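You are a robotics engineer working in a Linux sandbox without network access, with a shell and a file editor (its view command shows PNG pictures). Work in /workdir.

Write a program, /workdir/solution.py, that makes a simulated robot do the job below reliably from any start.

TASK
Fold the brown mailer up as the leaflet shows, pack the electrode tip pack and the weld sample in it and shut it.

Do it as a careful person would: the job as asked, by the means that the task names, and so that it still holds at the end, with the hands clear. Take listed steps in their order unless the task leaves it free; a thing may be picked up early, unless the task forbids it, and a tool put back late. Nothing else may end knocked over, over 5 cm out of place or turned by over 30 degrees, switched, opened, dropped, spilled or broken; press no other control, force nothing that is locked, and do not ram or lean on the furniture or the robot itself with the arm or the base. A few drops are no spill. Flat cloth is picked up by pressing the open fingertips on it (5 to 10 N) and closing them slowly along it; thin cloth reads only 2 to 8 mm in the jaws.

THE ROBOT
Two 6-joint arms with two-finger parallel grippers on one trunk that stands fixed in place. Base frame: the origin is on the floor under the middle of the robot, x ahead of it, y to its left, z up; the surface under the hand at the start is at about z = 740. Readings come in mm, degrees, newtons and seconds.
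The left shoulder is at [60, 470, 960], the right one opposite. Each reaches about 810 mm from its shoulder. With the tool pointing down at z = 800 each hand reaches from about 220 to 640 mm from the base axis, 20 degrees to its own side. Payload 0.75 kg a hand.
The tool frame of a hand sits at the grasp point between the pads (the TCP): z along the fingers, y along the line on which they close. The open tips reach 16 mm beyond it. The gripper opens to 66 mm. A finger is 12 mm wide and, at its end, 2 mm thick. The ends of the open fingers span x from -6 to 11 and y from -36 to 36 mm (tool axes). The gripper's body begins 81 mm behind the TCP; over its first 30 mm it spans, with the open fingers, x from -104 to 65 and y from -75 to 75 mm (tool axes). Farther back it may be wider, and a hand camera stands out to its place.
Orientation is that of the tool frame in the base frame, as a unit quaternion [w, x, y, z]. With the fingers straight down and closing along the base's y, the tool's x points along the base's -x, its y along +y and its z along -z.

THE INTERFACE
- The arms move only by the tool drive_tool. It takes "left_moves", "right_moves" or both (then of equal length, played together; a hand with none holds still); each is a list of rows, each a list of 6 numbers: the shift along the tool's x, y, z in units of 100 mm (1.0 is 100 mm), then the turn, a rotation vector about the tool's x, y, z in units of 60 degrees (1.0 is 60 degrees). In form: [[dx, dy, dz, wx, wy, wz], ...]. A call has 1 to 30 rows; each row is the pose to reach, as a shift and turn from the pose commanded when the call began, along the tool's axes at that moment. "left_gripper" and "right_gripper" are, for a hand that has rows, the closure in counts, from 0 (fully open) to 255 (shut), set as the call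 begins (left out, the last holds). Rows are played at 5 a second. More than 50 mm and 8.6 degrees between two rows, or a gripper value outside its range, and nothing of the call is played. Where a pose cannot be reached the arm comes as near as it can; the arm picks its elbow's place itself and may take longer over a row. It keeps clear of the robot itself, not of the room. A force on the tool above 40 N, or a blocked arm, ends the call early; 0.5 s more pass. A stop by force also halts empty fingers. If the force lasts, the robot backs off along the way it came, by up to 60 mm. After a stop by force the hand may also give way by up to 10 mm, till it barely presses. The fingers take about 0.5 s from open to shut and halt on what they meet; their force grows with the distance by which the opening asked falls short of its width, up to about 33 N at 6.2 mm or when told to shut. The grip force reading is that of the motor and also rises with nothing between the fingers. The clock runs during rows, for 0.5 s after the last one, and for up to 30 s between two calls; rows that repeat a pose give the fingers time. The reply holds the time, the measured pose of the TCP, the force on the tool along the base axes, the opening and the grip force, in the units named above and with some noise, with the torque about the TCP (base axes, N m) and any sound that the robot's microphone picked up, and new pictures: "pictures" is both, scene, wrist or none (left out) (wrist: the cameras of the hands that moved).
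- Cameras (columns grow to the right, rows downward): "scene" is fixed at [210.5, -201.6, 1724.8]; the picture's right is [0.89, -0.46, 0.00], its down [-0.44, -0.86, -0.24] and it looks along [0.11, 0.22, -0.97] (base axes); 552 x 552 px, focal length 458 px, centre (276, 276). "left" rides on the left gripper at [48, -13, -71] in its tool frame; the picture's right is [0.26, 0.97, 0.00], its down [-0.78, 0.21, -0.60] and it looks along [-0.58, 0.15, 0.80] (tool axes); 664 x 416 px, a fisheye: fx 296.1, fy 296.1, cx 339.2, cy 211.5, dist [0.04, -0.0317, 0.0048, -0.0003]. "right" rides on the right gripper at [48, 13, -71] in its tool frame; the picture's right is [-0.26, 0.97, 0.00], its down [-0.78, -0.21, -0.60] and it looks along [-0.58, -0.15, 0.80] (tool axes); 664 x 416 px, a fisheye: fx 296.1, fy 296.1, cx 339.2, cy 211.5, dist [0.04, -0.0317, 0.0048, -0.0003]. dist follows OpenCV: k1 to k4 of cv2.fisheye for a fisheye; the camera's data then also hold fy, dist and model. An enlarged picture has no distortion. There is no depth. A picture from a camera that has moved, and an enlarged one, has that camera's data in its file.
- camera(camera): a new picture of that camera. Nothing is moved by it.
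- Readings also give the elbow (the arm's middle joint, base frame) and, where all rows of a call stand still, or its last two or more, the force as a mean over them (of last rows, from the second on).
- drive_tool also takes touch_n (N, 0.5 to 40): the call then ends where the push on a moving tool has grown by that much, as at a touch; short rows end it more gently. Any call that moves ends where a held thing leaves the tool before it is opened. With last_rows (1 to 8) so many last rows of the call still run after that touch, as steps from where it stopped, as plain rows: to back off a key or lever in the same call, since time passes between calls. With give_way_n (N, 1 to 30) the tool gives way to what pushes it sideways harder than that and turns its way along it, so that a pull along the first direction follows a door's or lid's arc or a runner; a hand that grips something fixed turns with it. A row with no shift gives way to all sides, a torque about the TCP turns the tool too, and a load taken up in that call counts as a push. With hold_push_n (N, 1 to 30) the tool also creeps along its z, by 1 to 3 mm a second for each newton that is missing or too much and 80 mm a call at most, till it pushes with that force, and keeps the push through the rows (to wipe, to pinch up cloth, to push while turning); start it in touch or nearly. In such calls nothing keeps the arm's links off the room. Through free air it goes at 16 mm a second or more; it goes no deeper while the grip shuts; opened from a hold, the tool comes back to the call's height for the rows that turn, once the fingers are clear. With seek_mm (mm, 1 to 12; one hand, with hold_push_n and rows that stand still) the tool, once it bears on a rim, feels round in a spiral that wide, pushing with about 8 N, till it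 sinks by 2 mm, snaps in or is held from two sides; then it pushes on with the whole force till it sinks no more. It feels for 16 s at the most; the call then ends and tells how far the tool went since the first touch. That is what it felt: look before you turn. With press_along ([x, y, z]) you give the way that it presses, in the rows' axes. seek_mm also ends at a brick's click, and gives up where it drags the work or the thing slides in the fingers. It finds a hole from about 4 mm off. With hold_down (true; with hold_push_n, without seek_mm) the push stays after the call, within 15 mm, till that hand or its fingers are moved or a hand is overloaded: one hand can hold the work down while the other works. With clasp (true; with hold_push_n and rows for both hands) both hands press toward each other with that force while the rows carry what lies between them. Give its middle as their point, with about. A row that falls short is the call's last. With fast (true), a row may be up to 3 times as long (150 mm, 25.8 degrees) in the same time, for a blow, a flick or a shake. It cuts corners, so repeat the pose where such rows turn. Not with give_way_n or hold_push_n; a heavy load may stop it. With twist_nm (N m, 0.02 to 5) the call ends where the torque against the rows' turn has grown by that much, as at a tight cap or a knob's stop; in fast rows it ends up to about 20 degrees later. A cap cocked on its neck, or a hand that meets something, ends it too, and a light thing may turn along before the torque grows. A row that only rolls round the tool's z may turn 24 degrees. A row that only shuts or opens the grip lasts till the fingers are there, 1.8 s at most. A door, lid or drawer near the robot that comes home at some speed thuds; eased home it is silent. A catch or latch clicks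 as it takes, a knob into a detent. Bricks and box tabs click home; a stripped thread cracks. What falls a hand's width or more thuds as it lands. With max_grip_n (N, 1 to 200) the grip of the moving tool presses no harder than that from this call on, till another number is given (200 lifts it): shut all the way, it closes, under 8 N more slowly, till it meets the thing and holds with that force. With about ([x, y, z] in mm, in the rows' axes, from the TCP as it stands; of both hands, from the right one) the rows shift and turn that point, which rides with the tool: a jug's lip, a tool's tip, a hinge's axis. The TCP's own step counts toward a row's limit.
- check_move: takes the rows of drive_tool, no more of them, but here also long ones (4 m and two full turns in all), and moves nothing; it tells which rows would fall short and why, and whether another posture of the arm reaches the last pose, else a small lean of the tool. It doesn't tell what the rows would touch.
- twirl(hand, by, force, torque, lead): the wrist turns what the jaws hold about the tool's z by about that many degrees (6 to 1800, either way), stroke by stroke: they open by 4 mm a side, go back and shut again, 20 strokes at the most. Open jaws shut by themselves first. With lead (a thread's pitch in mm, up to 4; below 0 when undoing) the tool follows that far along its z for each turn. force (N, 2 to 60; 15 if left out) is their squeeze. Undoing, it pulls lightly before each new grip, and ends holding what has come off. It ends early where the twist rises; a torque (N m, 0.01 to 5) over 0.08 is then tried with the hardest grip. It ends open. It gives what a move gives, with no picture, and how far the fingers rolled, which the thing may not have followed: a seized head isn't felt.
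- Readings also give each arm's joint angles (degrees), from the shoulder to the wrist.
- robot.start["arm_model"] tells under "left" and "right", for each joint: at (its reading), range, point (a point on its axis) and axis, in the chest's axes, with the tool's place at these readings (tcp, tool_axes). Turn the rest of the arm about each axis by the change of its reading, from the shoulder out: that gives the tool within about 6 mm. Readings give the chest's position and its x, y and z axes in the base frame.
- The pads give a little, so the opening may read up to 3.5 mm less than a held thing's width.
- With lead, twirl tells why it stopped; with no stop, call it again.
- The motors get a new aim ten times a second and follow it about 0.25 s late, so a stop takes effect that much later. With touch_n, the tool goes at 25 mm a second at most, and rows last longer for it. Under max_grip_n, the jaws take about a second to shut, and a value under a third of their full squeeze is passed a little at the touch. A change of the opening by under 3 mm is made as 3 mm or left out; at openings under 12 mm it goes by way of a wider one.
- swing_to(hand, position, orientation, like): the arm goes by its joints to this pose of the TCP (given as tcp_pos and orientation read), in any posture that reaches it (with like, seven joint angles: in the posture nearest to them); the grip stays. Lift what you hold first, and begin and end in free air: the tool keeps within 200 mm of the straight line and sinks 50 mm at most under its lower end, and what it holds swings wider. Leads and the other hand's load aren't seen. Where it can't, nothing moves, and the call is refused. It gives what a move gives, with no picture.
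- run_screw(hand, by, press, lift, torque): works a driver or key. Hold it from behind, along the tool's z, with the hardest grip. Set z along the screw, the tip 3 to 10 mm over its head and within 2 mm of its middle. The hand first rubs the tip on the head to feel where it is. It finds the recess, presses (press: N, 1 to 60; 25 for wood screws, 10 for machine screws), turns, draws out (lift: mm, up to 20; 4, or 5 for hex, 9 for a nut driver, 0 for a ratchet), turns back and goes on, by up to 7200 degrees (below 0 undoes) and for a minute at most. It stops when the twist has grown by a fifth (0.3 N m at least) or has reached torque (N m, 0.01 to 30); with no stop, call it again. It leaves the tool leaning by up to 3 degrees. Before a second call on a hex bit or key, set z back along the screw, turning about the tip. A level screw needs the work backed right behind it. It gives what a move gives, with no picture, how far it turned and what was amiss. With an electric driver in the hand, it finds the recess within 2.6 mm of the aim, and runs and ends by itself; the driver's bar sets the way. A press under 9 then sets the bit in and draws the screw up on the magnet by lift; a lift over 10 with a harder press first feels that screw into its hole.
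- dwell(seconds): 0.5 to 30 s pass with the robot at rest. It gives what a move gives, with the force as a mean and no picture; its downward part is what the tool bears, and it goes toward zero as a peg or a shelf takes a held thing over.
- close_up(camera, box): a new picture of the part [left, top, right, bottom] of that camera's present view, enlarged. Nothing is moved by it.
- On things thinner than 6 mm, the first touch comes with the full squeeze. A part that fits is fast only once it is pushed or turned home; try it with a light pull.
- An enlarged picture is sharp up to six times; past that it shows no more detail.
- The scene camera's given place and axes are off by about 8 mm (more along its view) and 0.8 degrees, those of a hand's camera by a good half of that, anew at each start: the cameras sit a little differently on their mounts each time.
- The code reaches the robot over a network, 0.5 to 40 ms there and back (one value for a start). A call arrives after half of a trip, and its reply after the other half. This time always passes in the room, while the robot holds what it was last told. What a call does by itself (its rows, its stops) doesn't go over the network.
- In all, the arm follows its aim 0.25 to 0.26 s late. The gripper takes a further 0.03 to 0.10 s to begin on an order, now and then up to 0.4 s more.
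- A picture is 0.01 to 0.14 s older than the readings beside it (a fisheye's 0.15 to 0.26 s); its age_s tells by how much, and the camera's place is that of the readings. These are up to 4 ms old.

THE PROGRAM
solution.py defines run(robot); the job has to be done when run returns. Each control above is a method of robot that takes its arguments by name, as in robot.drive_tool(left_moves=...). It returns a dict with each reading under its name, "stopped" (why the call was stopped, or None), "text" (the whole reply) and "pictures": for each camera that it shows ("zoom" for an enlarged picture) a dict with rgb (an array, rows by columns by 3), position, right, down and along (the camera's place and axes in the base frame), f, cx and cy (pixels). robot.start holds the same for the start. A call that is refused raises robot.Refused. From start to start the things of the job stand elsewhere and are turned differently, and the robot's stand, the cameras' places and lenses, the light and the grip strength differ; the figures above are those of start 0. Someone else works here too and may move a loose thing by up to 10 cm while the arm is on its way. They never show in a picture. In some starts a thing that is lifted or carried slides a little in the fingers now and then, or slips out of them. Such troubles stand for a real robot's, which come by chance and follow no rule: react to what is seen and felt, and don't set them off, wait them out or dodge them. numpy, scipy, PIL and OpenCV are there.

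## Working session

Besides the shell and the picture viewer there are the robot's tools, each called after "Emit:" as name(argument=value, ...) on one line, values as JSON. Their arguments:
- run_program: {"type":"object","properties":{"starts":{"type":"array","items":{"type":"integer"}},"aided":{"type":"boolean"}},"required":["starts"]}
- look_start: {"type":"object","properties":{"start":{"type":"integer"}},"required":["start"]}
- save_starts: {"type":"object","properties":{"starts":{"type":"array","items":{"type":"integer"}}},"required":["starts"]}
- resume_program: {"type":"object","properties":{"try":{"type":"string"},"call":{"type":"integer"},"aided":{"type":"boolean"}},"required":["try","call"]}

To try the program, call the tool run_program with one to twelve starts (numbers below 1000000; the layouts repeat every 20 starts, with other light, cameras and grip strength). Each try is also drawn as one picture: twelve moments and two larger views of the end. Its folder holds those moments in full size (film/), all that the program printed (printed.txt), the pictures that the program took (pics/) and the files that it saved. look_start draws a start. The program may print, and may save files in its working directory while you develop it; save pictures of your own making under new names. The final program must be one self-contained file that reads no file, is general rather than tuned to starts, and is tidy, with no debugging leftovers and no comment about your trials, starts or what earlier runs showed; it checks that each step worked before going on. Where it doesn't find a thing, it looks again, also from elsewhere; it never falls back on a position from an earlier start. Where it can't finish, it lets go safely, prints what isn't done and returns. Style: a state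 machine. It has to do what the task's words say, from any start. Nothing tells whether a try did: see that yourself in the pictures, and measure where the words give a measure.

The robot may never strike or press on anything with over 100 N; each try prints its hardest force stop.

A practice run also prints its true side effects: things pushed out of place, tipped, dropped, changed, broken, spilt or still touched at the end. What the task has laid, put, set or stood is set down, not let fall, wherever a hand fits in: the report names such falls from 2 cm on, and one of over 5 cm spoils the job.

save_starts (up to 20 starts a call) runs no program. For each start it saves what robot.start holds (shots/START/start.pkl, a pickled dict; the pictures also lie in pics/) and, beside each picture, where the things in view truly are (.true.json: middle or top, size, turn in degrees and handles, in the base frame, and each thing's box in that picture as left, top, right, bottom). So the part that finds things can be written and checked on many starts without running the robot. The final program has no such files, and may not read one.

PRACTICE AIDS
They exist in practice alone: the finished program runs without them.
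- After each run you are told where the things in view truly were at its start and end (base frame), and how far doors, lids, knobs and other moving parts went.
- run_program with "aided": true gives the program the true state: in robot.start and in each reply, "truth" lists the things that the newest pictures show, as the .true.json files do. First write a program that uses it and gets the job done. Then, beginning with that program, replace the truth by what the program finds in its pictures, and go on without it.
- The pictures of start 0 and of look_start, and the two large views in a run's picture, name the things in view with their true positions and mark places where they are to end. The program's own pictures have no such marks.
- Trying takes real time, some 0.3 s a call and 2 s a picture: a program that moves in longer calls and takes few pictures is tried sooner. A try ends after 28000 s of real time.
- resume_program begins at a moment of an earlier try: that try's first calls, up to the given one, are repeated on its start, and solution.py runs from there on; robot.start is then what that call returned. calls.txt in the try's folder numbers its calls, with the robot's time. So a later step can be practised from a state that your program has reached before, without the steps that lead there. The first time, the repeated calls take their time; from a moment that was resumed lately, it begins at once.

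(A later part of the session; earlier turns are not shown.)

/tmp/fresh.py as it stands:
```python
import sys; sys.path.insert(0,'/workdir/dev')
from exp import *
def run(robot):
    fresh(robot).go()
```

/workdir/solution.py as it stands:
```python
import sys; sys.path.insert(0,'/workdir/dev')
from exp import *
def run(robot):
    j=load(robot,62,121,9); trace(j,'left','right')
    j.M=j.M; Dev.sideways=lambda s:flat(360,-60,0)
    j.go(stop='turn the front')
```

```bash
cd /workdir; sed -n 1,22p runs/065_start9/log.txt | cut -c1-200; grep -v '^[0-9]' runs/065_start9/log.txt
```

```text
[121 0s] raise the front wall
123 l [27 65 16] e[-1  1 -2] F[-6  8  6] o26 r [ -18 -122  230] e[3 0 6] F[ 3  1 -4] o66
124 l [28 63  7] e[ 0 -1  1] F[-8  9  6] o26 r [ -18 -122  230] e[3 0 6] F[ 3  3 -4] o66
125 l [29 62  7] e[ 1 -2  1] F[-7  7 17] o26 r [ -18 -122  230] e[3 0 6] F[ 4  3 -3] o66
   flat left lag [-1.7  0.6]
   see[129] 2 (384,-64,6) err [-0.3  0.9] -0.2
131 l [28 64  6] e[ 1 -2  0] F[-4  6 18] o26 r [ 26 -87  14] e[-2  3  1] F[2 3 4] o46
132 l [28 64  6] e[ 1 -2  0] F[-4  6 17] o26 r [ 30 -88   2] e[2 1 2] F[-12 -10   7] o46
133 l [28 63  6] e[ 1 -2  0] F[-4  6 18] o26 r [ 30 -81   2] e[ 2 -7  1] F[-13 -18   9] o47
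134 l [28 64  6] e[ 1 -2  0] F[-4  7 19] o26 r [ 30 -81  11] e[ 2 -9 -5] F[ 0 -8 -7] o47
135 l [28 64  6] e[ 1 -2  0] F[-3  6 18] o26 r [ 31 -71  54] e[ 3 -8 -4] F[-2 -8 -6] o47
137 l [28 64  6] e[ 1 -2  0] F[-2  6 19] o26 r [ 26 -92  15] e[-2  1 -3] F[12 10 -5] o46
138 l [28 64  6] e[ 1 -2  0] F[-1  5 19] o26 r [  29 -112  112] e[ 1 -1 -1] F[-1  0 -6] o46
140 l [28 64  6] e[ 1 -2  0] F[-2  4 18] o26 r [ 30 -97  36] e[ 2 -1 -1] F[-9 -4  5] o66
141 l [28 64  6] e[ 1 -2  0] F[-2  4 18] o26 r [ 31 -96  27] e[3 0 3] F[-10  -9  11] o66
142 l [28 63  6] e[ 1 -2  0] F[-2  5 18] o26 r [ 32 -69  28] e[4 1 0] F[-9 -6  5] o66
143 l [28 63  6] e[ 1 -2  0] F[-2  4 18] o26 r [ 26 -60  84] e[-2 -2 -2] F[-2 -1 -7] o66
144 l [28 63  6] e[ 1 -2  0] F[ 2  0 18] o26 r [ 29 -74  28] e[ 1  0 -2] F[-9 -4  6] o66
145 l [27 66  7] e[0 1 1] F[ 4 -6 -3] o26 r [ 30 -74  28] e[ 2  0 -2] F[-8 -3  6] o66
146 l [26 68 21] e[-1  2 -5] F[ 8 -9 -7] o26 r [ 30 -74  29] e[ 2  0 -1] F[-6 -4  5] o66
147 l [28 -8 17] e[ 0  0 -1] F[-8 12  4] o26 r [ 31 -74  28] e[ 3  0 -2] F[-6 -3  4] o66
148 l [ 30 -10   9] e[ 2 -2  3] F[-7  8  8] o26 r [ 31 -74  28] e[ 3  0 -2] F[-5 -2  4] o66
[121 0s] raise the front wall
   flat left lag [-1.7  0.6]
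   see[129] 2 (384,-64,6) err [-0.3  0.9] -0.2
   flat left lag [-1.1  0.6]
   flat left lag [-1.3  0.7]
   see[170] 3 (384,-63,7) err [-0.1 -0.2] 0.1 base=7 front=83/83 back=7/7
[170 240s] turn the blank sideways
   see[186] 3 (362,-62,0) err [-0.1  0.6] 0.4
[186 261s] raise the back wall
   flat right lag [-2.3  3.1]
   see[193] 2 (362,-62,0) err [0.1 0.3] 0.0 back=8/8
   see[218] 3 (361,-67,2) err [ 0.  -0.3] 0.3 base=0 back=89/89 bearL=1/-14
```

```bash
cd /workdir; cp /tmp/fresh.py solution.py
```

```text
(no output)
```

Emit:
run_program(starts=[15,16,18,19,22,25,27,28], aided=true)

```text
start 15: the program ran to its end; ended at 868 s after 551 calls; force stops 0; side effects: none; picture: runs/066_start15/film.png
truly, at the start (base frame, mm): brown mailer middle [380.0, -81.0, 741.0], turned -122.0 degrees; electrode tip pack middle [370.0, -326.0, 748.0], turned 176.0 degrees; brown mailer inside top [384.0, -83.0, 743.0], turned -122.0 degrees; weld sample middle [339.0, 205.0, 748.0], turned 117.0 degrees; brown mailer right lid wing middle [458.0, -238.0, 741.0], turned to 0.0 degrees (shut 90.0, open 0.0); brown mailer right back ear middle [390.0, -205.0, 741.0], turned to 0.0 degrees (shut 90.0, open 0.0); brown mailer lid middle [507.0, -160.0, 741.0], turned to -0.0 degrees (shut 90.0, open 0.0); brown mailer right wall top middle [304.0, -204.0, 741.0], turned to -0.0 degrees (shut 90.0, open 0.0); brown mailer tuck flap middle [567.0, -197.0, 741.0], turned to -0.0 degrees (shut 90.0, open 0.0); brown mailer right outer wall middle [321.0, -176.0, 741.0], turned to -0.0 degrees (shut 90.0, open 0.0); brown mailer back wall middle [444.0, -121.0, 741.0], turned to -0.0 degrees (shut 90.0, open 0.0); brown mailer right inner wall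 middle [287.0, -231.0, 741.0], turned to -0.0 degrees (shut 90.0, open 0.0); brown mailer right front ear middle [265.0, -127.0, 741.0], turned to -0.0 degrees (shut 90.0, open 0.0); brown mailer left lid wing middle [556.0, -81.0, 741.0], turned to 0.0 degrees (shut 90.0, open 0.0); brown mailer left front ear middle [370.0, 43.0, 741.0], turned to -0.0 degrees (shut 90.0, open 0.0); brown mailer front wall middle [316.0, -41.0, 741.0], turned to 0.0 degrees (shut 90.0, open 0.0)
truly, at the end (base frame, mm): brown mailer middle [382.0, 3.0, 741.0], turned -89.0 degrees; brown mailer left wall top middle [380.0, 83.0, 800.0], turned to 81.8 degrees (shut 90.0, open 0.0); brown mailer right wall top middle [384.0, -77.0, 800.0], turned to 80.0 degrees (shut 90.0, open 0.0); brown mailer left outer wall middle [380.0, 86.0, 771.0], turned to 89.6 degrees (shut 90.0, open 0.0); brown mailer right outer wall middle [384.0, -81.0, 771.0], turned to 89.6 degrees (shut 90.0, open 0.0); brown mailer left inner wall middle [380.0, 79.0, 772.0], turned to 97.4 degrees (shut 90.0, open 0.0); brown mailer right inner wall middle [384.0, -74.0, 772.0], turned to 99.2 degrees (shut 90.0, open 0.0); brown mailer left lid wing middle [382.0, 73.0, 777.0], turned to 94.2 degrees (shut 90.0, open 0.0); brown mailer right lid wing middle [386.0, -67.0, 777.0], turned to 96.0 degrees (shut 90.0, open 0.0); brown mailer lid middle [383.0, 3.0, 797.0], turned to 91.5 degrees (shut 90.0, open 0.0); brown mailer tuck flap middle [338.0, 2.0, 770.0], turned to 88.0 degrees (shut 90.0, open 0.0); brown mailer front wall middle [335.0, 2.0, 770.0], turned to 89.2 degrees (shut 90.0, open 0.0); brown mailer back wall middle [428.0, 4.0, 771.0], turned to 91.2 degrees (shut 90.0, open 0.0)
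truly, parts that move: brown mailer right lid wing turns from 90 (shut) to 0 (open) degrees: 0 at the start, 0 to 172 on the way, 96 at the end; brown mailer right back ear turns from 90 (shut) to 0 (open) degrees: 0 at the start, -28 to 172 on the way, 89.4 at the end; brown mailer lid turns from 90 (shut) to 0 (open) degrees: -0 at the start, -72.3 to 91.5 on the way, 91.5 at the end; brown mailer right wall top turns from 90 (shut) to 0 (open) degrees: -0 at the start, -1.3 to 92.3 on the way, 80 at the end; brown mailer tuck flap turns from 90 (shut) to 0 (open) degrees: -0 at the start, -0 to 115.3 on the way, 88 at the end; brown mailer right outer wall turns from 90 (shut) to 0 (open) degrees: -0 at the start, -0 to 90.6 on the way, 89.6 at the end; brown mailer back wall turns from 90 (shut) to 0 (open) degrees: -0 at the start, -0 to 148.3 on the way, 91.2 at the end; brown mailer right inner wall turns from 90 (shut) to 0 (open) degrees: -0 at the start, -0.5 to 111 on the way, 99.2 at the end
calibrate the cameras
put the weld sample aside
put the electrode tip pack aside
see the mailer
turn the blank sideways
see the mailer
turn the blank sideways
see the mailer
raise the front wall
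see the mailer
raise the back wall
see the mailer
turn the front to the robot
see the mailer
fold the left ears
see the mailer
fold the right ears
see the mailer
lock the right side wall
see the mailer
lock the left side wall
see the mailer
fold the left wing
see the mailer
fold the right wing
see the mailer
fold the tuck flap
see the mailer
pack the electrode tip pack
see the mailer
pack the weld sample
see the mailer
shut the lid
see the mailer
done: the mailer is folded, packed and shut
runs: turn the blank sideways=2;

start 16: the program ran to its end; ended at 879 s after 558 calls; force stops 0; side effects: none; picture: runs/066_start16/film.png
truly, at the start (base frame, mm): brown mailer middle [330.0, 90.0, 741.0], turned -170.0 degrees; electrode tip pack middle [297.0, -230.0, 748.0], turned -178.0 degrees; brown mailer inside top [330.0, 86.0, 743.0], turned -170.0 degrees; weld sample middle [362.0, 414.0, 748.0], turned 175.0 degrees; brown mailer front wall middle [317.0, 164.0, 741.0], turned to 0.0 degrees (shut 90.0, open 0.0); brown mailer right lid wing middle [264.0, -73.0, 741.0], turned to 0.0 degrees (shut 90.0, open 0.0); brown mailer right back ear middle [244.0, 0.0, 741.0], turned to 0.0 degrees (shut 90.0, open 0.0); brown mailer left front ear middle [415.0, 180.0, 741.0], turned to -0.0 degrees (shut 90.0, open 0.0); brown mailer back wall middle [343.0, 15.0, 741.0], turned to -0.0 degrees (shut 90.0, open 0.0); brown mailer lid middle [356.0, -57.0, 741.0], turned to -0.0 degrees (shut 90.0, open 0.0); brown mailer right outer wall middle [219.0, 70.0, 741.0], turned to -0.0 degrees (shut 90.0, open 0.0); brown mailer tuck flap middle [368.0, -126.0, 741.0], turned to -0.0 degrees (shut 90.0, open 0.0); brown mailer right front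 ear middle [218.0, 145.0, 741.0], turned to -0.0 degrees (shut 90.0, open 0.0); brown mailer right wall top middle [187.0, 65.0, 741.0], turned to -0.0 degrees (shut 90.0, open 0.0); brown mailer left outer wall middle [440.0, 109.0, 741.0], turned to -0.0 degrees (shut 90.0, open 0.0); brown mailer left lid wing middle [447.0, -41.0, 741.0], turned to 0.0 degrees (shut 90.0, open 0.0)
truly, at the end (base frame, mm): brown mailer middle [384.0, 0.0, 741.0], turned -89.0 degrees; brown mailer left wall top middle [383.0, 81.0, 800.0], turned to 80.7 degrees (shut 90.0, open 0.0); brown mailer right wall top middle [385.0, -80.0, 800.0], turned to 79.4 degrees (shut 90.0, open 0.0); brown mailer left outer wall middle [383.0, 84.0, 771.0], turned to 89.6 degrees (shut 90.0, open 0.0); brown mailer right outer wall middle [385.0, -83.0, 771.0], turned to 89.6 degrees (shut 90.0, open 0.0); brown mailer left front ear middle [356.0, 80.0, 769.0], turned to 89.9 degrees (shut 90.0, open 0.0); brown mailer left inner wall middle [383.0, 77.0, 772.0], turned to 98.5 degrees (shut 90.0, open 0.0); brown mailer right inner wall middle [385.0, -76.0, 773.0], turned to 99.8 degrees (shut 90.0, open 0.0); brown mailer left lid wing middle [385.0, 71.0, 777.0], turned to 94.5 degrees (shut 90.0, open 0.0); brown mailer lid middle [385.0, 0.0, 797.0], turned to 91.5 degrees (shut 90.0, open 0.0); brown mailer front wall middle [337.0, 0.0, 770.0], turned to 89.2 degrees (shut 90.0, open 0.0); brown mailer tuck flap middle [340.0, 0.0, 770.0], turned to 88.0 degrees (shut 90.0, open 0.0); brown mailer back wall middle [430.0, 1.0, 771.0], turned to 91.2 degrees (shut 90.0, open 0.0)
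truly, parts that move: brown mailer front wall turns from 90 (shut) to 0 (open) degrees: 0 at the start, 0 to 139.8 on the way, 89.2 at the end; brown mailer right lid wing turns from 90 (shut) to 0 (open) degrees: 0 at the start, 0 to 172 on the way, 95.1 at the end; brown mailer right back ear turns from 90 (shut) to 0 (open) degrees: 0 at the start, -27.8 to 172 on the way, 89.4 at the end; brown mailer left front ear turns from 90 (shut) to 0 (open) degrees: -0 at the start, -10.4 to 172 on the way, 89.9 at the end; brown mailer back wall turns from 90 (shut) to 0 (open) degrees: -0 at the start, -0 to 148.1 on the way, 91.2 at the end; brown mailer lid turns from 90 (shut) to 0 (open) degrees: -0 at the start, -72.8 to 91.5 on the way, 91.5 at the end; brown mailer right outer wall turns from 90 (shut) to 0 (open) degrees: -0 at the start, -0 to 90.6 on the way, 89.6 at the end; brown mailer tuck flap turns from 90 (shut) to 0 (open) degrees: -0 at the start, -0 to 115.4 on the way, 88 at the end
calibrate the cameras
trying to calibrate the cameras: swing_to was refused: it found no way there; nothing moved
calibrate the cameras
put the weld sample aside
put the electrode tip pack aside
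see the mailer
turn the blank sideways
see the mailer
raise the front wall
see the mailer
raise the back wall
see the mailer
turn the front to the robot
see the mailer
fold the left ears
see the mailer
fold the right ears
see the mailer
lock the right side wall
see the mailer
lock the left side wall
see the mailer
fold the left wing
see the mailer
fold the right wing
see the mailer
fold the tuck flap
see the mailer
pack the electrode tip pack
see the mailer
pack the weld sample
see the mailer
shut the lid
see the mailer
done: the mailer is folded, packed and shut
runs: calibrate the cameras=2;

start 18: the program ran to its end; ended at 872 s after 554 calls; force stops 0; side effects: none; picture: runs/066_start18/film.png
truly, at the start (base frame, mm): brown mailer middle [366.0, 131.0, 741.0], turned -77.0 degrees; electrode tip pack middle [379.0, -223.0, 748.0], turned 161.0 degrees; brown mailer inside top [370.0, 132.0, 743.0], turned -77.0 degrees; weld sample middle [496.0, 355.0, 748.0], turned -111.0 degrees; brown mailer left back ear middle [415.0, 245.0, 741.0], turned to 0.0 degrees (shut 90.0, open 0.0); brown mailer left inner wall middle [326.0, 302.0, 741.0], turned to -0.0 degrees (shut 90.0, open 0.0); brown mailer left wall top middle [333.0, 272.0, 741.0], turned to -0.0 degrees (shut 90.0, open 0.0); brown mailer left lid wing middle [490.0, 255.0, 741.0], turned to 0.0 degrees (shut 90.0, open 0.0); brown mailer left outer wall middle [340.0, 240.0, 741.0], turned to -0.0 degrees (shut 90.0, open 0.0); brown mailer right front ear middle [317.0, 17.0, 741.0], turned to -0.0 degrees (shut 90.0, open 0.0); brown mailer back wall middle [440.0, 148.0, 741.0], turned to -0.0 degrees (shut 90.0, open 0.0); brown mailer right wall top middle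 [399.0, -10.0, 741.0], turned to -0.0 degrees (shut 90.0, open 0.0); brown mailer right inner wall middle [407.0, -41.0, 741.0], turned to -0.0 degrees (shut 90.0, open 0.0); brown mailer right outer wall middle [392.0, 21.0, 741.0], turned to -0.0 degrees (shut 90.0, open 0.0); brown mailer left front ear middle [271.0, 211.0, 741.0], turned to -0.0 degrees (shut 90.0, open 0.0); brown mailer lid middle [512.0, 165.0, 741.0], turned to -0.0 degrees (shut 90.0, open 0.0)
truly, at the end (base frame, mm): brown mailer left wall top middle [372.0, 86.0, 800.0], turned to 81.5 degrees (shut 90.0, open 0.0); brown mailer right wall top middle [373.0, -74.0, 800.0], turned to 80.3 degrees (shut 90.0, open 0.0); brown mailer left outer wall middle [372.0, 89.0, 771.0], turned to 89.6 degrees (shut 90.0, open 0.0); brown mailer left inner wall middle [372.0, 82.0, 772.0], turned to 97.7 degrees (shut 90.0, open 0.0); brown mailer left lid wing middle [374.0, 76.0, 777.0], turned to 95.4 degrees (shut 90.0, open 0.0); brown mailer right outer wall middle [373.0, -78.0, 771.0], turned to 89.6 degrees (shut 90.0, open 0.0); brown mailer right inner wall middle [373.0, -71.0, 772.0], turned to 98.8 degrees (shut 90.0, open 0.0); brown mailer right lid wing middle [374.0, -65.0, 777.0], turned to 93.8 degrees (shut 90.0, open 0.0); brown mailer lid middle [373.0, 6.0, 797.0], turned to 91.5 degrees (shut 90.0, open 0.0); brown mailer front wall middle [326.0, 6.0, 770.0], turned to 89.2 degrees (shut 90.0, open 0.0); brown mailer tuck flap middle [329.0, 6.0, 770.0], turned to 88.0 degrees (shut 90.0, open 0.0); brown mailer back wall middle [418.0, 6.0, 771.0], turned to 91.2 degrees (shut 90.0, open 0.0)
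truly, parts that move: brown mailer left back ear turns from 90 (shut) to 0 (open) degrees: 0 at the start, -31.6 to 172 on the way, 89.4 at the end; brown mailer left inner wall turns from 90 (shut) to 0 (open) degrees: -0 at the start, -0.5 to 111 on the way, 97.7 at the end; brown mailer left wall top turns from 90 (shut) to 0 (open) degrees: -0 at the start, -0.9 to 99.1 on the way, 81.5 at the end; brown mailer left lid wing turns from 90 (shut) to 0 (open) degrees: 0 at the start, 0 to 172 on the way, 95.4 at the end; brown mailer left outer wall turns from 90 (shut) to 0 (open) degrees: -0 at the start, -0 to 90.6 on the way, 89.6 at the end; brown mailer right front ear turns from 90 (shut) to 0 (open) degrees: -0 at the start, -10.7 to 172 on the way, 89.4 at the end; brown mailer back wall turns from 90 (shut) to 0 (open) degrees: -0 at the start, -0 to 149.1 on the way, 91.2 at the end; brown mailer right wall top turns from 90 (shut) to 0 (open) degrees: -0 at the start, -0 to 95.5 on the way, 80.3 at the end
calibrate the cameras
put the weld sample aside
put the electrode tip pack aside
see the mailer
turn the blank sideways
see the mailer
turn the blank sideways
see the mailer
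raise the front wall
see the mailer
raise the back wall
see the mailer
turn the front to the robot
see the mailer
fold the left ears
see the mailer
fold the right ears
see the mailer
lock the right side wall
see the mailer
lock the left side wall
see the mailer
fold the left wing
see the mailer
fold the right wing
see the mailer
fold the tuck flap
see the mailer
pack the electrode tip pack
see the mailer
pack the weld sample
see the mailer
shut the lid
see the mailer
done: the mailer is folded, packed and shut
runs: turn the blank sideways=2;

start 19: the program ran to its end; ended at 925 s after 615 calls; force stops 1, the hardest at 40 N; side effects: none; picture: runs/066_start19/film.png
truly, at the start (base frame, mm): brown mailer middle [380.0, 157.0, 741.0], turned -113.0 degrees; electrode tip pack middle [461.0, -301.0, 748.0], turned -13.0 degrees; brown mailer inside top [384.0, 156.0, 743.0], turned -113.0 degrees; weld sample middle [371.0, 424.0, 748.0], turned 120.0 degrees; brown mailer right inner wall middle [312.0, -5.0, 741.0], turned to -0.0 degrees (shut 90.0, open 0.0); brown mailer right wall top middle [324.0, 24.0, 741.0], turned to -0.0 degrees (shut 90.0, open 0.0); brown mailer right outer wall middle [337.0, 53.0, 741.0], turned to -0.0 degrees (shut 90.0, open 0.0); brown mailer right front ear middle [274.0, 94.0, 741.0], turned to -0.0 degrees (shut 90.0, open 0.0); brown mailer right back ear middle [410.0, 36.0, 741.0], turned to 0.0 degrees (shut 90.0, open 0.0); brown mailer left front ear middle [351.0, 278.0, 741.0], turned to -0.0 degrees (shut 90.0, open 0.0); brown mailer left outer wall middle [424.0, 261.0, 741.0], turned to -0.0 degrees (shut 90.0, open 0.0); brown mailer left wall top middle [436.0, 291.0, 741.0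], turned to -0.0 degrees (shut 90.0, open 0.0); brown mailer right lid wing middle [482.0, 14.0, 741.0], turned to 0.0 degrees (shut 90.0, open 0.0); brown mailer left inner wall middle [449.0, 320.0, 741.0], turned to -0.0 degrees (shut 90.0, open 0.0); brown mailer front wall middle [311.0, 186.0, 741.0], turned to 0.0 degrees (shut 90.0, open 0.0); brown mailer back wall middle [450.0, 128.0, 741.0], turned to -0.0 degrees (shut 90.0, open 0.0)
truly, at the end (base frame, mm): brown mailer middle [380.0, 2.0, 741.0], turned -90.0 degrees; brown mailer left wall top middle [379.0, 83.0, 800.0], turned to 81.7 degrees (shut 90.0, open 0.0); brown mailer right wall top middle [380.0, -78.0, 800.0], turned to 79.5 degrees (shut 90.0, open 0.0); brown mailer left outer wall middle [379.0, 86.0, 771.0], turned to 89.6 degrees (shut 90.0, open 0.0); brown mailer right outer wall middle [380.0, -81.0, 771.0], turned to 89.6 degrees (shut 90.0, open 0.0); brown mailer left inner wall middle [379.0, 79.0, 772.0], turned to 97.5 degrees (shut 90.0, open 0.0); brown mailer left lid wing middle [381.0, 73.0, 777.0], turned to 93.8 degrees (shut 90.0, open 0.0); brown mailer right inner wall middle [380.0, -74.0, 773.0], turned to 99.7 degrees (shut 90.0, open 0.0); brown mailer lid middle [380.0, 2.0, 797.0], turned to 91.5 degrees (shut 90.0, open 0.0); brown mailer front wall middle [333.0, 2.0, 770.0], turned to 89.3 degrees (shut 90.0, open 0.0); brown mailer tuck flap middle [336.0, 2.0, 770.0], turned to 88.0 degrees (shut 90.0, open 0.0); brown mailer back wall middle [426.0, 3.0, 771.0], turned to 91.2 degrees (shut 90.0, open 0.0)
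truly, parts that move: brown mailer right inner wall turns from 90 (shut) to 0 (open) degrees: -0 at the start, -0.5 to 111.1 on the way, 99.7 at the end; brown mailer right wall top turns from 90 (shut) to 0 (open) degrees: -0 at the start, -0.6 to 96.3 on the way, 79.5 at the end; brown mailer right outer wall turns from 90 (shut) to 0 (open) degrees: -0 at the start, -1.9 to 90.6 on the way, 89.6 at the end; brown mailer right front ear turns from 90 (shut) to 0 (open) degrees: -0 at the start, -12.2 to 172 on the way, 89.4 at the end; brown mailer right back ear turns from 90 (shut) to 0 (open) degrees: 0 at the start, -29.1 to 172 on the way, 89.4 at the end; brown mailer left front ear turns from 90 (shut) to 0 (open) degrees: -0 at the start, -12.2 to 172 on the way, 89.7 at the end; brown mailer left outer wall turns from 90 (shut) to 0 (open) degrees: -0 at the start, -2.4 to 90.6 on the way, 89.6 at the end; brown mailer left wall top turns from 90 (shut) to 0 (open) degrees: -0 at the start, -0.1 to 99.1 on the way, 81.7 at the end
calibrate the cameras
put the weld sample aside
trying to put the weld sample aside: the jaws do not hold the weld sample
put the weld sample aside
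put the electrode tip pack aside
trying to put the electrode tip pack aside: a move was cut short: stopped in row 7 (right hand): the held thing left the tool; the commanded pose is now the measured one
see the mailer
put the electrode tip pack aside
see the mailer
turn the blank sideways
trying to turn the blank sideways: a move was cut short: stopped in row 9 (left hand): the force on the tool passed its limit at 40 N (the readings are from after the stop); the commanded pose is now the measured one
see the mailer
turn the blank sideways
see the mailer
raise the front wall
see the mailer
raise the back wall
see the mailer
turn the front to the robot
see the mailer
fold the left ears
see the mailer
fold the right ears
see the mailer
lock the right side wall
see the mailer
lock the left side wall
see the mailer
fold the left wing
see the mailer
fold the right wing
see the mailer
fold the tuck flap
see the mailer
pack the electrode tip pack
see the mailer
pack the weld sample
see the mailer
shut the lid
see the mailer
done: the mailer is folded, packed and shut
runs: put the weld sample aside=2; put the electrode tip pack aside=2; turn the blank sideways=2;

start 22: the program ran to its end; ended at 774 s after 520 calls; force stops 0; side effects: none; picture: runs/066_start22/film.png
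truly, at the start (base frame, mm): brown mailer middle [363.0, 127.0, 741.0], turned 38.0 degrees; electrode tip pack middle [400.0, -275.0, 748.0], turned -136.0 degrees; brown mailer inside top [360.0, 130.0, 743.0], turned 38.0 degrees; weld sample middle [440.0, 329.0, 748.0], turned 46.0 degrees; brown mailer right lid wing middle [344.0, 302.0, 741.0], turned to 0.0 degrees (shut 90.0, open 0.0); brown mailer right back ear middle [396.0, 247.0, 741.0], turned to 0.0 degrees (shut 90.0, open 0.0); brown mailer left front ear middle [330.0, 7.0, 741.0], turned to -0.0 degrees (shut 90.0, open 0.0); brown mailer left inner wall middle [224.0, 18.0, 741.0], turned to -0.0 degrees (shut 90.0, open 0.0); brown mailer left wall top middle [249.0, 38.0, 741.0], turned to -0.0 degrees (shut 90.0, open 0.0); brown mailer lid middle [271.0, 245.0, 741.0], turned to -0.0 degrees (shut 90.0, open 0.0); brown mailer right outer wall middle [451.0, 196.0, 741.0], turned to -0.0 degrees (shut 90.0, open 0.0); brown mailer left outer wall middle [274.0, 58.0, 741.0], turned to -0.0 degrees (shut 90.0, open 0.0); brown mailer right wall top middle [477.0, 216.0, 741.0], turned to -0.0 degrees (shut 90.0, open 0.0); brown mailer back wall middle [316.0, 187.0, 741.0], turned to -0.0 degrees (shut 90.0, open 0.0); brown mailer right inner wall middle [502.0, 236.0, 741.0], turned to -0.0 degrees (shut 90.0, open 0.0); brown mailer tuck flap middle [227.0, 300.0, 741.0], turned to -0.0 degrees (shut 90.0, open 0.0)
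truly, at the end (base frame, mm): brown mailer middle [375.0, 2.0, 741.0], turned -93.0 degrees; electrode tip pack middle [393.0, -392.0, 748.0], turned -91.0 degrees; brown mailer inside top [379.0, 2.0, 743.0], turned -93.0 degrees; weld sample middle [397.0, 383.0, 748.0], turned 90.0 degrees; brown mailer right lid wing middle [415.0, -93.0, 844.0], turned to 0.9 degrees (shut 90.0, open 0.0); brown mailer left lid wing middle [403.0, 71.0, 843.0], turned to 93.9 degrees (shut 90.0, open 0.0); brown mailer left wall top middle [379.0, 82.0, 800.0], turned to 81.1 degrees (shut 90.0, open 0.0); brown mailer right wall top middle [371.0, -78.0, 800.0], turned to 80.0 degrees (shut 90.0, open 0.0); brown mailer left outer wall middle [380.0, 85.0, 771.0], turned to 89.6 degrees (shut 90.0, open 0.0); brown mailer left front ear middle [353.0, 83.0, 769.0], turned to 89.4 degrees (shut 90.0, open 0.0); brown mailer left inner wall middle [379.0, 78.0, 772.0], turned to 98.1 degrees (shut 90.0, open 0.0); brown mailer right outer wall middle [371.0, -82.0, 771.0], turned to 89.6 degrees (shut 90.0, open 0.0); brown mailer right front ear middle [344.0, -77.0, 769.0], turned to 89.4 degrees (shut 90.0, open 0.0); brown mailer right inner wall middle [371.0, -74.0, 773.0], turned to 99.2 degrees (shut 90.0, open 0.0); brown mailer right back ear middle [397.0, -80.0, 769.0], turned to 89.4 degrees (shut 90.0, open 0.0); brown mailer tuck flap middle [417.0, 0.0, 915.0], turned to 0.7 degrees (shut 90.0, open 0.0)
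truly, parts that move: brown mailer right lid wing turns from 90 (shut) to 0 (open) degrees: 0 at the start, 0 to 1.1 on the way, 0.9 at the end; brown mailer right back ear turns from 90 (shut) to 0 (open) degrees: 0 at the start, -27.9 to 172 on the way, 89.4 at the end; brown mailer left front ear turns from 90 (shut) to 0 (open) degrees: -0 at the start, -12.8 to 172 on the way, 89.4 at the end; brown mailer left inner wall turns from 90 (shut) to 0 (open) degrees: -0 at the start, -0.5 to 109.7 on the way, 98.1 at the end; brown mailer left wall top turns from 90 (shut) to 0 (open) degrees: -0 at the start, -1.3 to 98.9 on the way, 81.1 at the end; brown mailer lid turns from 90 (shut) to 0 (open) degrees: -0 at the start, -0.1 to 11.5 on the way, 1.8 at the end; brown mailer right outer wall turns from 90 (shut) to 0 (open) degrees: -0 at the start, -2.9 to 90.6 on the way, 89.6 at the end; brown mailer left outer wall turns from 90 (shut) to 0 (open) degrees: -0 at the start, -0 to 90.6 on the way, 89.6 at the end
calibrate the cameras
put the weld sample aside
put the electrode tip pack aside
see the mailer
turn the blank sideways
see the mailer
raise the front wall
see the mailer
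raise the back wall
see the mailer
turn the front to the robot
see the mailer
fold the left ears
see the mailer
fold the right ears
see the mailer
lock the right side wall
see the mailer
lock the left side wall
see the mailer
fold the left wing
see the mailer
fold the right wing
trying to fold the right wing: the mailer was not recognised
see the mailer
fold the right wing
trying to fold the right wing: the mailer was not recognised
see the mailer
fold the right wing
trying to fold the right wing: the mailer was not recognised
see the mailer
fold the right wing
trying to fold the right wing: the mailer was not recognised
see the mailer
not done: could not fold the right wing, nor do what comes after it
runs: fold the right wing=4;

start 25: the program ran to its end; ended at 244 s after 224 calls; force stops 0; side effects: none; picture: runs/066_start25/film.png
truly, at the start (base frame, mm): brown mailer middle [295.0, 46.0, 741.0], turned 32.0 degrees; electrode tip pack middle [230.0, -263.0, 748.0], turned -20.0 degrees; brown mailer inside top [292.0, 49.0, 743.0], turned 32.0 degrees; weld sample middle [404.0, 325.0, 748.0], turned -52.0 degrees; brown mailer front wall middle [334.0, -18.0, 741.0], turned to 0.0 degrees (shut 90.0, open 0.0); brown mailer left front ear middle [248.0, -69.0, 741.0], turned to -0.0 degrees (shut 90.0, open 0.0); brown mailer right front ear middle [418.0, 36.0, 741.0], turned to -0.0 degrees (shut 90.0, open 0.0); brown mailer left outer wall middle [199.0, -13.0, 741.0], turned to -0.0 degrees (shut 90.0, open 0.0); brown mailer right back ear middle [341.0, 161.0, 741.0], turned to 0.0 degrees (shut 90.0, open 0.0); brown mailer right lid wing middle [295.0, 222.0, 741.0], turned to 0.0 degrees (shut 90.0, open 0.0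); brown mailer left wall top middle [171.0, -30.0, 741.0], turned to -0.0 degrees (shut 90.0, open 0.0); brown mailer back wall middle [255.0, 110.0, 741.0], turned to -0.0 degrees (shut 90.0, open 0.0); brown mailer right outer wall middle [390.0, 105.0, 741.0], turned to -0.0 degrees (shut 90.0, open 0.0); brown mailer lid middle [216.0, 173.0, 741.0], turned to -0.0 degrees (shut 90.0, open 0.0); brown mailer right wall top middle [418.0, 122.0, 741.0], turned to -0.0 degrees (shut 90.0, open 0.0); brown mailer left inner wall middle [145.0, -47.0, 741.0], turned to -0.0 degrees (shut 90.0, open 0.0)
truly, at the end (base frame, mm): brown mailer middle [295.0, 46.0, 741.0], turned 32.0 degrees; electrode tip pack middle [211.0, -315.0, 748.0], turned -20.0 degrees; brown mailer inside top [292.0, 49.0, 743.0], turned 32.0 degrees; weld sample middle [405.0, 385.0, 748.0], turned -91.0 degrees; brown mailer right lid wing middle [295.0, 222.0, 741.0], turned to 0.0 degrees (shut 90.0, open 0.0); brown mailer right back ear middle [341.0, 161.0, 741.0], turned to 0.0 degrees (shut 90.0, open 0.0); brown mailer tuck flap middle [179.0, 233.0, 741.0], turned to -0.0 degrees (shut 90.0, open 0.0); brown mailer lid middle [216.0, 173.0, 741.0], turned to -0.0 degrees (shut 90.0, open 0.0); brown mailer right inner wall middle [445.0, 139.0, 741.0], turned to -0.0 degrees (shut 90.0, open 0.0); brown mailer right wall top middle [418.0, 122.0, 741.0], turned to -0.0 degrees (shut 90.0, open 0.0); brown mailer right outer wall middle [390.0, 105.0, 741.0], turned to -0.0 degrees (shut 90.0, open 0.0); brown mailer back wall middle [255.0, 110.0, 741.0], turned to -0.0 degrees (shut 90.0, open 0.0); brown mailer left front ear middle [248.0, -69.0, 741.0], turned to -0.0 degrees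 (shut 90.0, open 0.0); brown mailer right front ear middle [418.0, 36.0, 741.0], turned to -0.0 degrees (shut 90.0, open 0.0); brown mailer left lid wing middle [137.0, 124.0, 741.0], turned to 0.0 degrees (shut 90.0, open 0.0); brown mailer front wall middle [334.0, -18.0, 741.0], turned to 0.0 degrees (shut 90.0, open 0.0)
truly, parts that move: brown mailer front wall turns from 90 (shut) to 0 (open) degrees: 0 at the start, 0 to 0 on the way, 0 at the end; brown mailer left front ear turns from 90 (shut) to 0 (open) degrees: -0 at the start, -0 to -0 on the way, -0 at the end; brown mailer right front ear turns from 90 (shut) to 0 (open) degrees: -0 at the start, -0 to -0 on the way, -0 at the end; brown mailer left outer wall turns from 90 (shut) to 0 (open) degrees: -0 at the start, -0 to -0 on the way, -0 at the end; brown mailer right back ear turns from 90 (shut) to 0 (open) degrees: 0 at the start, 0 to 0 on the way, 0 at the end; brown mailer right lid wing turns from 90 (shut) to 0 (open) degrees: 0 at the start, 0 to 0 on the way, 0 at the end; brown mailer left wall top turns from 90 (shut) to 0 (open) degrees: -0 at the start, -0 to -0 on the way, -0 at the end; brown mailer back wall turns from 90 (shut) to 0 (open) degrees: -0 at the start, -0 to -0 on the way, -0 at the end
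calibrate the cameras
put the weld sample aside
put the electrode tip pack aside
trying to put the electrode tip pack aside: the fingers came down on the electrode tip pack
see the mailer
put the electrode tip pack aside
trying to put the electrode tip pack aside: a move was cut short: right hand out of reach, approached as far as the arm can: row 4 (row 4: the arm would meet the robot's body; short by 22.0 mm and 0.0 degrees)
see the mailer
put the electrode tip pack aside
trying to put the electrode tip pack aside: a move was cut short: right hand out of reach, approached as far as the arm can: row 4 (row 4: the arm would meet the robot's body; short by 21.0 mm and 0.0 degrees)
see the mailer
put the electrode tip pack aside
trying to put the electrode tip pack aside: a move was cut short: right hand out of reach, approached as far as the arm can: row 4 (row 4: the arm would meet the robot's body; short by 18.0 mm and 0.0 degrees)
see the mailer
put the electrode tip pack aside
trying to put the electrode tip pack aside: a move was cut short: right hand out of reach, approached as far as the arm can: row 4 (row 4: the arm would meet the robot's body; short by 22.0 mm and 0.0 degrees)
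see the mailer
not done: could not put the electrode tip pack aside, nor do what comes after it
runs: put the electrode tip pack aside=5;

start 27: the program ran to its end; ended at 918 s after 597 calls; force stops 0; side effects: none; picture: runs/066_start27/film.png
truly, at the start (base frame, mm): brown mailer middle [368.0, -54.0, 741.0], turned -72.0 degrees; electrode tip pack middle [318.0, -338.0, 748.0], turned 52.0 degrees; brown mailer inside top [372.0, -53.0, 743.0], turned -72.0 degrees; weld sample middle [415.0, 208.0, 748.0], turned -59.0 degrees; brown mailer left wall top middle [323.0, 84.0, 741.0], turned to -0.0 degrees (shut 90.0, open 0.0); brown mailer left inner wall middle [313.0, 114.0, 741.0], turned to -0.0 degrees (shut 90.0, open 0.0); brown mailer left outer wall middle [333.0, 53.0, 741.0], turned to -0.0 degrees (shut 90.0, open 0.0); brown mailer left back ear middle [407.0, 64.0, 741.0], turned to 0.0 degrees (shut 90.0, open 0.0); brown mailer left front ear middle [266.0, 18.0, 741.0], turned to -0.0 degrees (shut 90.0, open 0.0); brown mailer left lid wing middle [480.0, 81.0, 741.0], turned to 0.0 degrees (shut 90.0, open 0.0); brown mailer back wall middle [440.0, -30.0, 741.0], turned to -0.0 degrees (shut 90.0, open 0.0); brown mailer front wall middle [296.0, -77.0, 741.0], turned to 0.0 degrees (shut 90.0, open 0.0); brown mailer right inner wall middle [423.0, -221.0, 741.0], turned to -0.0 degrees (shut 90.0, open 0.0); brown mailer right wall top middle [413.0, -192.0, 741.0], turned to -0.0 degrees (shut 90.0, open 0.0); brown mailer lid middle [510.0, -7.0, 741.0], turned to -0.0 degrees (shut 90.0, open 0.0); brown mailer right outer wall middle [403.0, -161.0, 741.0], turned to -0.0 degrees (shut 90.0, open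 0.0)
truly, at the end (base frame, mm): brown mailer middle [373.0, 4.0, 741.0], turned -90.0 degrees; brown mailer left wall top middle [373.0, 84.0, 800.0], turned to 81.5 degrees (shut 90.0, open 0.0); brown mailer right wall top middle [372.0, -77.0, 800.0], turned to 80.7 degrees (shut 90.0, open 0.0); brown mailer left outer wall middle [373.0, 87.0, 771.0], turned to 89.6 degrees (shut 90.0, open 0.0); brown mailer right outer wall middle [372.0, -80.0, 771.0], turned to 89.6 degrees (shut 90.0, open 0.0); brown mailer left inner wall middle [373.0, 80.0, 772.0], turned to 97.7 degrees (shut 90.0, open 0.0); brown mailer right inner wall middle [372.0, -73.0, 772.0], turned to 98.5 degrees (shut 90.0, open 0.0); brown mailer left lid wing middle [374.0, 74.0, 777.0], turned to 94.1 degrees (shut 90.0, open 0.0); brown mailer right lid wing middle [374.0, -67.0, 777.0], turned to 94.5 degrees (shut 90.0, open 0.0); brown mailer lid middle [373.0, 4.0, 797.0], turned to 91.5 degrees (shut 90.0, open 0.0); brown mailer front wall middle [326.0, 4.0, 770.0], turned to 89.2 degrees (shut 90.0, open 0.0); brown mailer tuck flap middle [329.0, 4.0, 770.0], turned to 88.0 degrees (shut 90.0, open 0.0); brown mailer back wall middle [418.0, 4.0, 771.0], turned to 91.2 degrees (shut 90.0, open 0.0); leaflet middle [737.0, -173.0, 873.0], turned -107.0 degrees
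truly, parts that move: brown mailer left wall top turns from 90 (shut) to 0 (open) degrees: -0 at the start, -0.6 to 99.2 on the way, 81.5 at the end; brown mailer left inner wall turns from 90 (shut) to 0 (open) degrees: -0 at the start, -0.5 to 109.8 on the way, 97.7 at the end; brown mailer left outer wall turns from 90 (shut) to 0 (open) degrees: -0 at the start, -0 to 90.6 on the way, 89.6 at the end; brown mailer left back ear turns from 90 (shut) to 0 (open) degrees: 0 at the start, -32.4 to 172 on the way, 89.4 at the end; brown mailer left front ear turns from 90 (shut) to 0 (open) degrees: -0 at the start, -12.9 to 172 on the way, 89.4 at the end; brown mailer left lid wing turns from 90 (shut) to 0 (open) degrees: 0 at the start, 0 to 172 on the way, 94.1 at the end; brown mailer back wall turns from 90 (shut) to 0 (open) degrees: -0 at the start, -0 to 149.3 on the way, 91.2 at the end; brown mailer front wall turns from 90 (shut) to 0 (open) degrees: 0 at the start, -0.1 to 141 on the way, 89.2 at the end
calibrate the cameras
put the weld sample aside
trying to put the weld sample aside: the fingers came down on the weld sample
put the weld sample aside
trying to put the weld sample aside: a move was cut short: stopped in row 8 (left hand): the held thing left the tool; the commanded pose is now the measured one
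put the weld sample aside
put the electrode tip pack aside
see the mailer
turn the blank sideways
see the mailer
turn the blank sideways
see the mailer
raise the front wall
see the mailer
raise the back wall
see the mailer
turn the front to the robot
see the mailer
fold the left ears
see the mailer
fold the right ears
see the mailer
lock the right side wall
see the mailer
lock the left side wall
see the mailer
fold the left wing
see the mailer
fold the right wing
see the mailer
fold the tuck flap
see the mailer
pack the electrode tip pack
see the mailer
pack the weld sample
see the mailer
shut the lid
see the mailer
done: the mailer is folded, packed and shut
runs: put the weld sample aside=3; turn the blank sideways=2;

start 28: the program ran to its end; ended at 861 s after 549 calls; force stops 0; side effects: none; picture: runs/066_start28/film.png
truly, at the start (base frame, mm): brown mailer middle [381.0, 1.0, 741.0], turned -121.0 degrees; electrode tip pack middle [359.0, -276.0, 748.0], turned -173.0 degrees; brown mailer inside top [384.0, -1.0, 743.0], turned -121.0 degrees; weld sample middle [481.0, 359.0, 748.0], turned 69.0 degrees; brown mailer left inner wall middle [472.0, 152.0, 741.0], turned to -0.0 degrees (shut 90.0, open 0.0); brown mailer left front ear middle [369.0, 125.0, 741.0], turned to -0.0 degrees (shut 90.0, open 0.0); brown mailer left wall top middle [456.0, 125.0, 741.0], turned to -0.0 degrees (shut 90.0, open 0.0); brown mailer left outer wall middle [439.0, 97.0, 741.0], turned to -0.0 degrees (shut 90.0, open 0.0); brown mailer right outer wall middle [322.0, -95.0, 741.0], turned to -0.0 degrees (shut 90.0, open 0.0); brown mailer right wall top middle [306.0, -123.0, 741.0], turned to -0.0 degrees (shut 90.0, open 0.0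); brown mailer right back ear middle [392.0, -123.0, 741.0], turned to 0.0 degrees (shut 90.0, open 0.0); brown mailer right inner wall middle [289.0, -150.0, 741.0], turned to -0.0 degrees (shut 90.0, open 0.0); brown mailer right front ear middle [266.0, -46.0, 741.0], turned to -0.0 degrees (shut 90.0, open 0.0); brown mailer left back ear middle [496.0, 48.0, 741.0], turned to 0.0 degrees (shut 90.0, open 0.0); brown mailer front wall middle [316.0, 40.0, 741.0], turned to 0.0 degrees (shut 90.0, open 0.0); brown mailer right lid wing middle [460.0, -156.0, 741.0], turned to 0.0 degrees (shut 90.0, open 0.0)
truly, at the end (base frame, mm): brown mailer middle [380.0, 3.0, 741.0], turned -90.0 degrees; brown mailer left wall top middle [379.0, 83.0, 800.0], turned to 83.0 degrees (shut 90.0, open 0.0); brown mailer right wall top middle [380.0, -78.0, 800.0], turned to 80.1 degrees (shut 90.0, open 0.0); brown mailer left outer wall middle [379.0, 86.0, 771.0], turned to 89.5 degrees (shut 90.0, open 0.0); brown mailer right outer wall middle [380.0, -81.0, 771.0], turned to 89.6 degrees (shut 90.0, open 0.0); brown mailer left inner wall middle [379.0, 79.0, 772.0], turned to 96.2 degrees (shut 90.0, open 0.0); brown mailer right inner wall middle [380.0, -74.0, 772.0], turned to 99.1 degrees (shut 90.0, open 0.0); brown mailer left lid wing middle [381.0, 73.0, 777.0], turned to 93.8 degrees (shut 90.0, open 0.0); brown mailer right lid wing middle [382.0, -67.0, 777.0], turned to 95.3 degrees (shut 90.0, open 0.0); brown mailer lid middle [380.0, 3.0, 797.0], turned to 91.5 degrees (shut 90.0, open 0.0); brown mailer front wall middle [333.0, 2.0, 770.0], turned to 89.2 degrees (shut 90.0, open 0.0); brown mailer tuck flap middle [336.0, 2.0, 770.0], turned to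 88.0 degrees (shut 90.0, open 0.0); brown mailer back wall middle [425.0, 3.0, 771.0], turned to 91.2 degrees (shut 90.0, open 0.0)
truly, parts that move: brown mailer left inner wall turns from 90 (shut) to 0 (open) degrees: -0 at the start, -0 to 110.3 on the way, 96.2 at the end; brown mailer left front ear turns from 90 (shut) to 0 (open) degrees: -0 at the start, -14.9 to 172 on the way, 89.4 at the end; brown mailer left wall top turns from 90 (shut) to 0 (open) degrees: -0 at the start, -0 to 99.2 on the way, 83 at the end; brown mailer left outer wall turns from 90 (shut) to 0 (open) degrees: -0 at the start, -2 to 90.6 on the way, 89.5 at the end; brown mailer right outer wall turns from 90 (shut) to 0 (open) degrees: -0 at the start, -0 to 90.6 on the way, 89.6 at the end; brown mailer right wall top turns from 90 (shut) to 0 (open) degrees: -0 at the start, -1.3 to 94.3 on the way, 80.1 at the end; brown mailer right back ear turns from 90 (shut) to 0 (open) degrees: 0 at the start, -31.3 to 172 on the way, 89.4 at the end; brown mailer right inner wall turns from 90 (shut) to 0 (open) degrees: -0 at the start, -0.4 to 109.9 on the way, 99.1 at the end
calibrate the cameras
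put the weld sample aside
put the electrode tip pack aside
see the mailer
turn the blank sideways
see the mailer
turn the blank sideways
see the mailer
raise the front wall
see the mailer
raise the back wall
see the mailer
turn the front to the robot
see the mailer
fold the left ears
see the mailer
fold the right ears
see the mailer
lock the right side wall
see the mailer
lock the left side wall
see the mailer
fold the left wing
see the mailer
fold the right wing
see the mailer
fold the tuck flap
see the mailer
pack the electrode tip pack
see the mailer
pack the weld sample
see the mailer
shut the lid
see the mailer
done: the mailer is folded, packed and shut
runs: turn the blank sideways=2;
```

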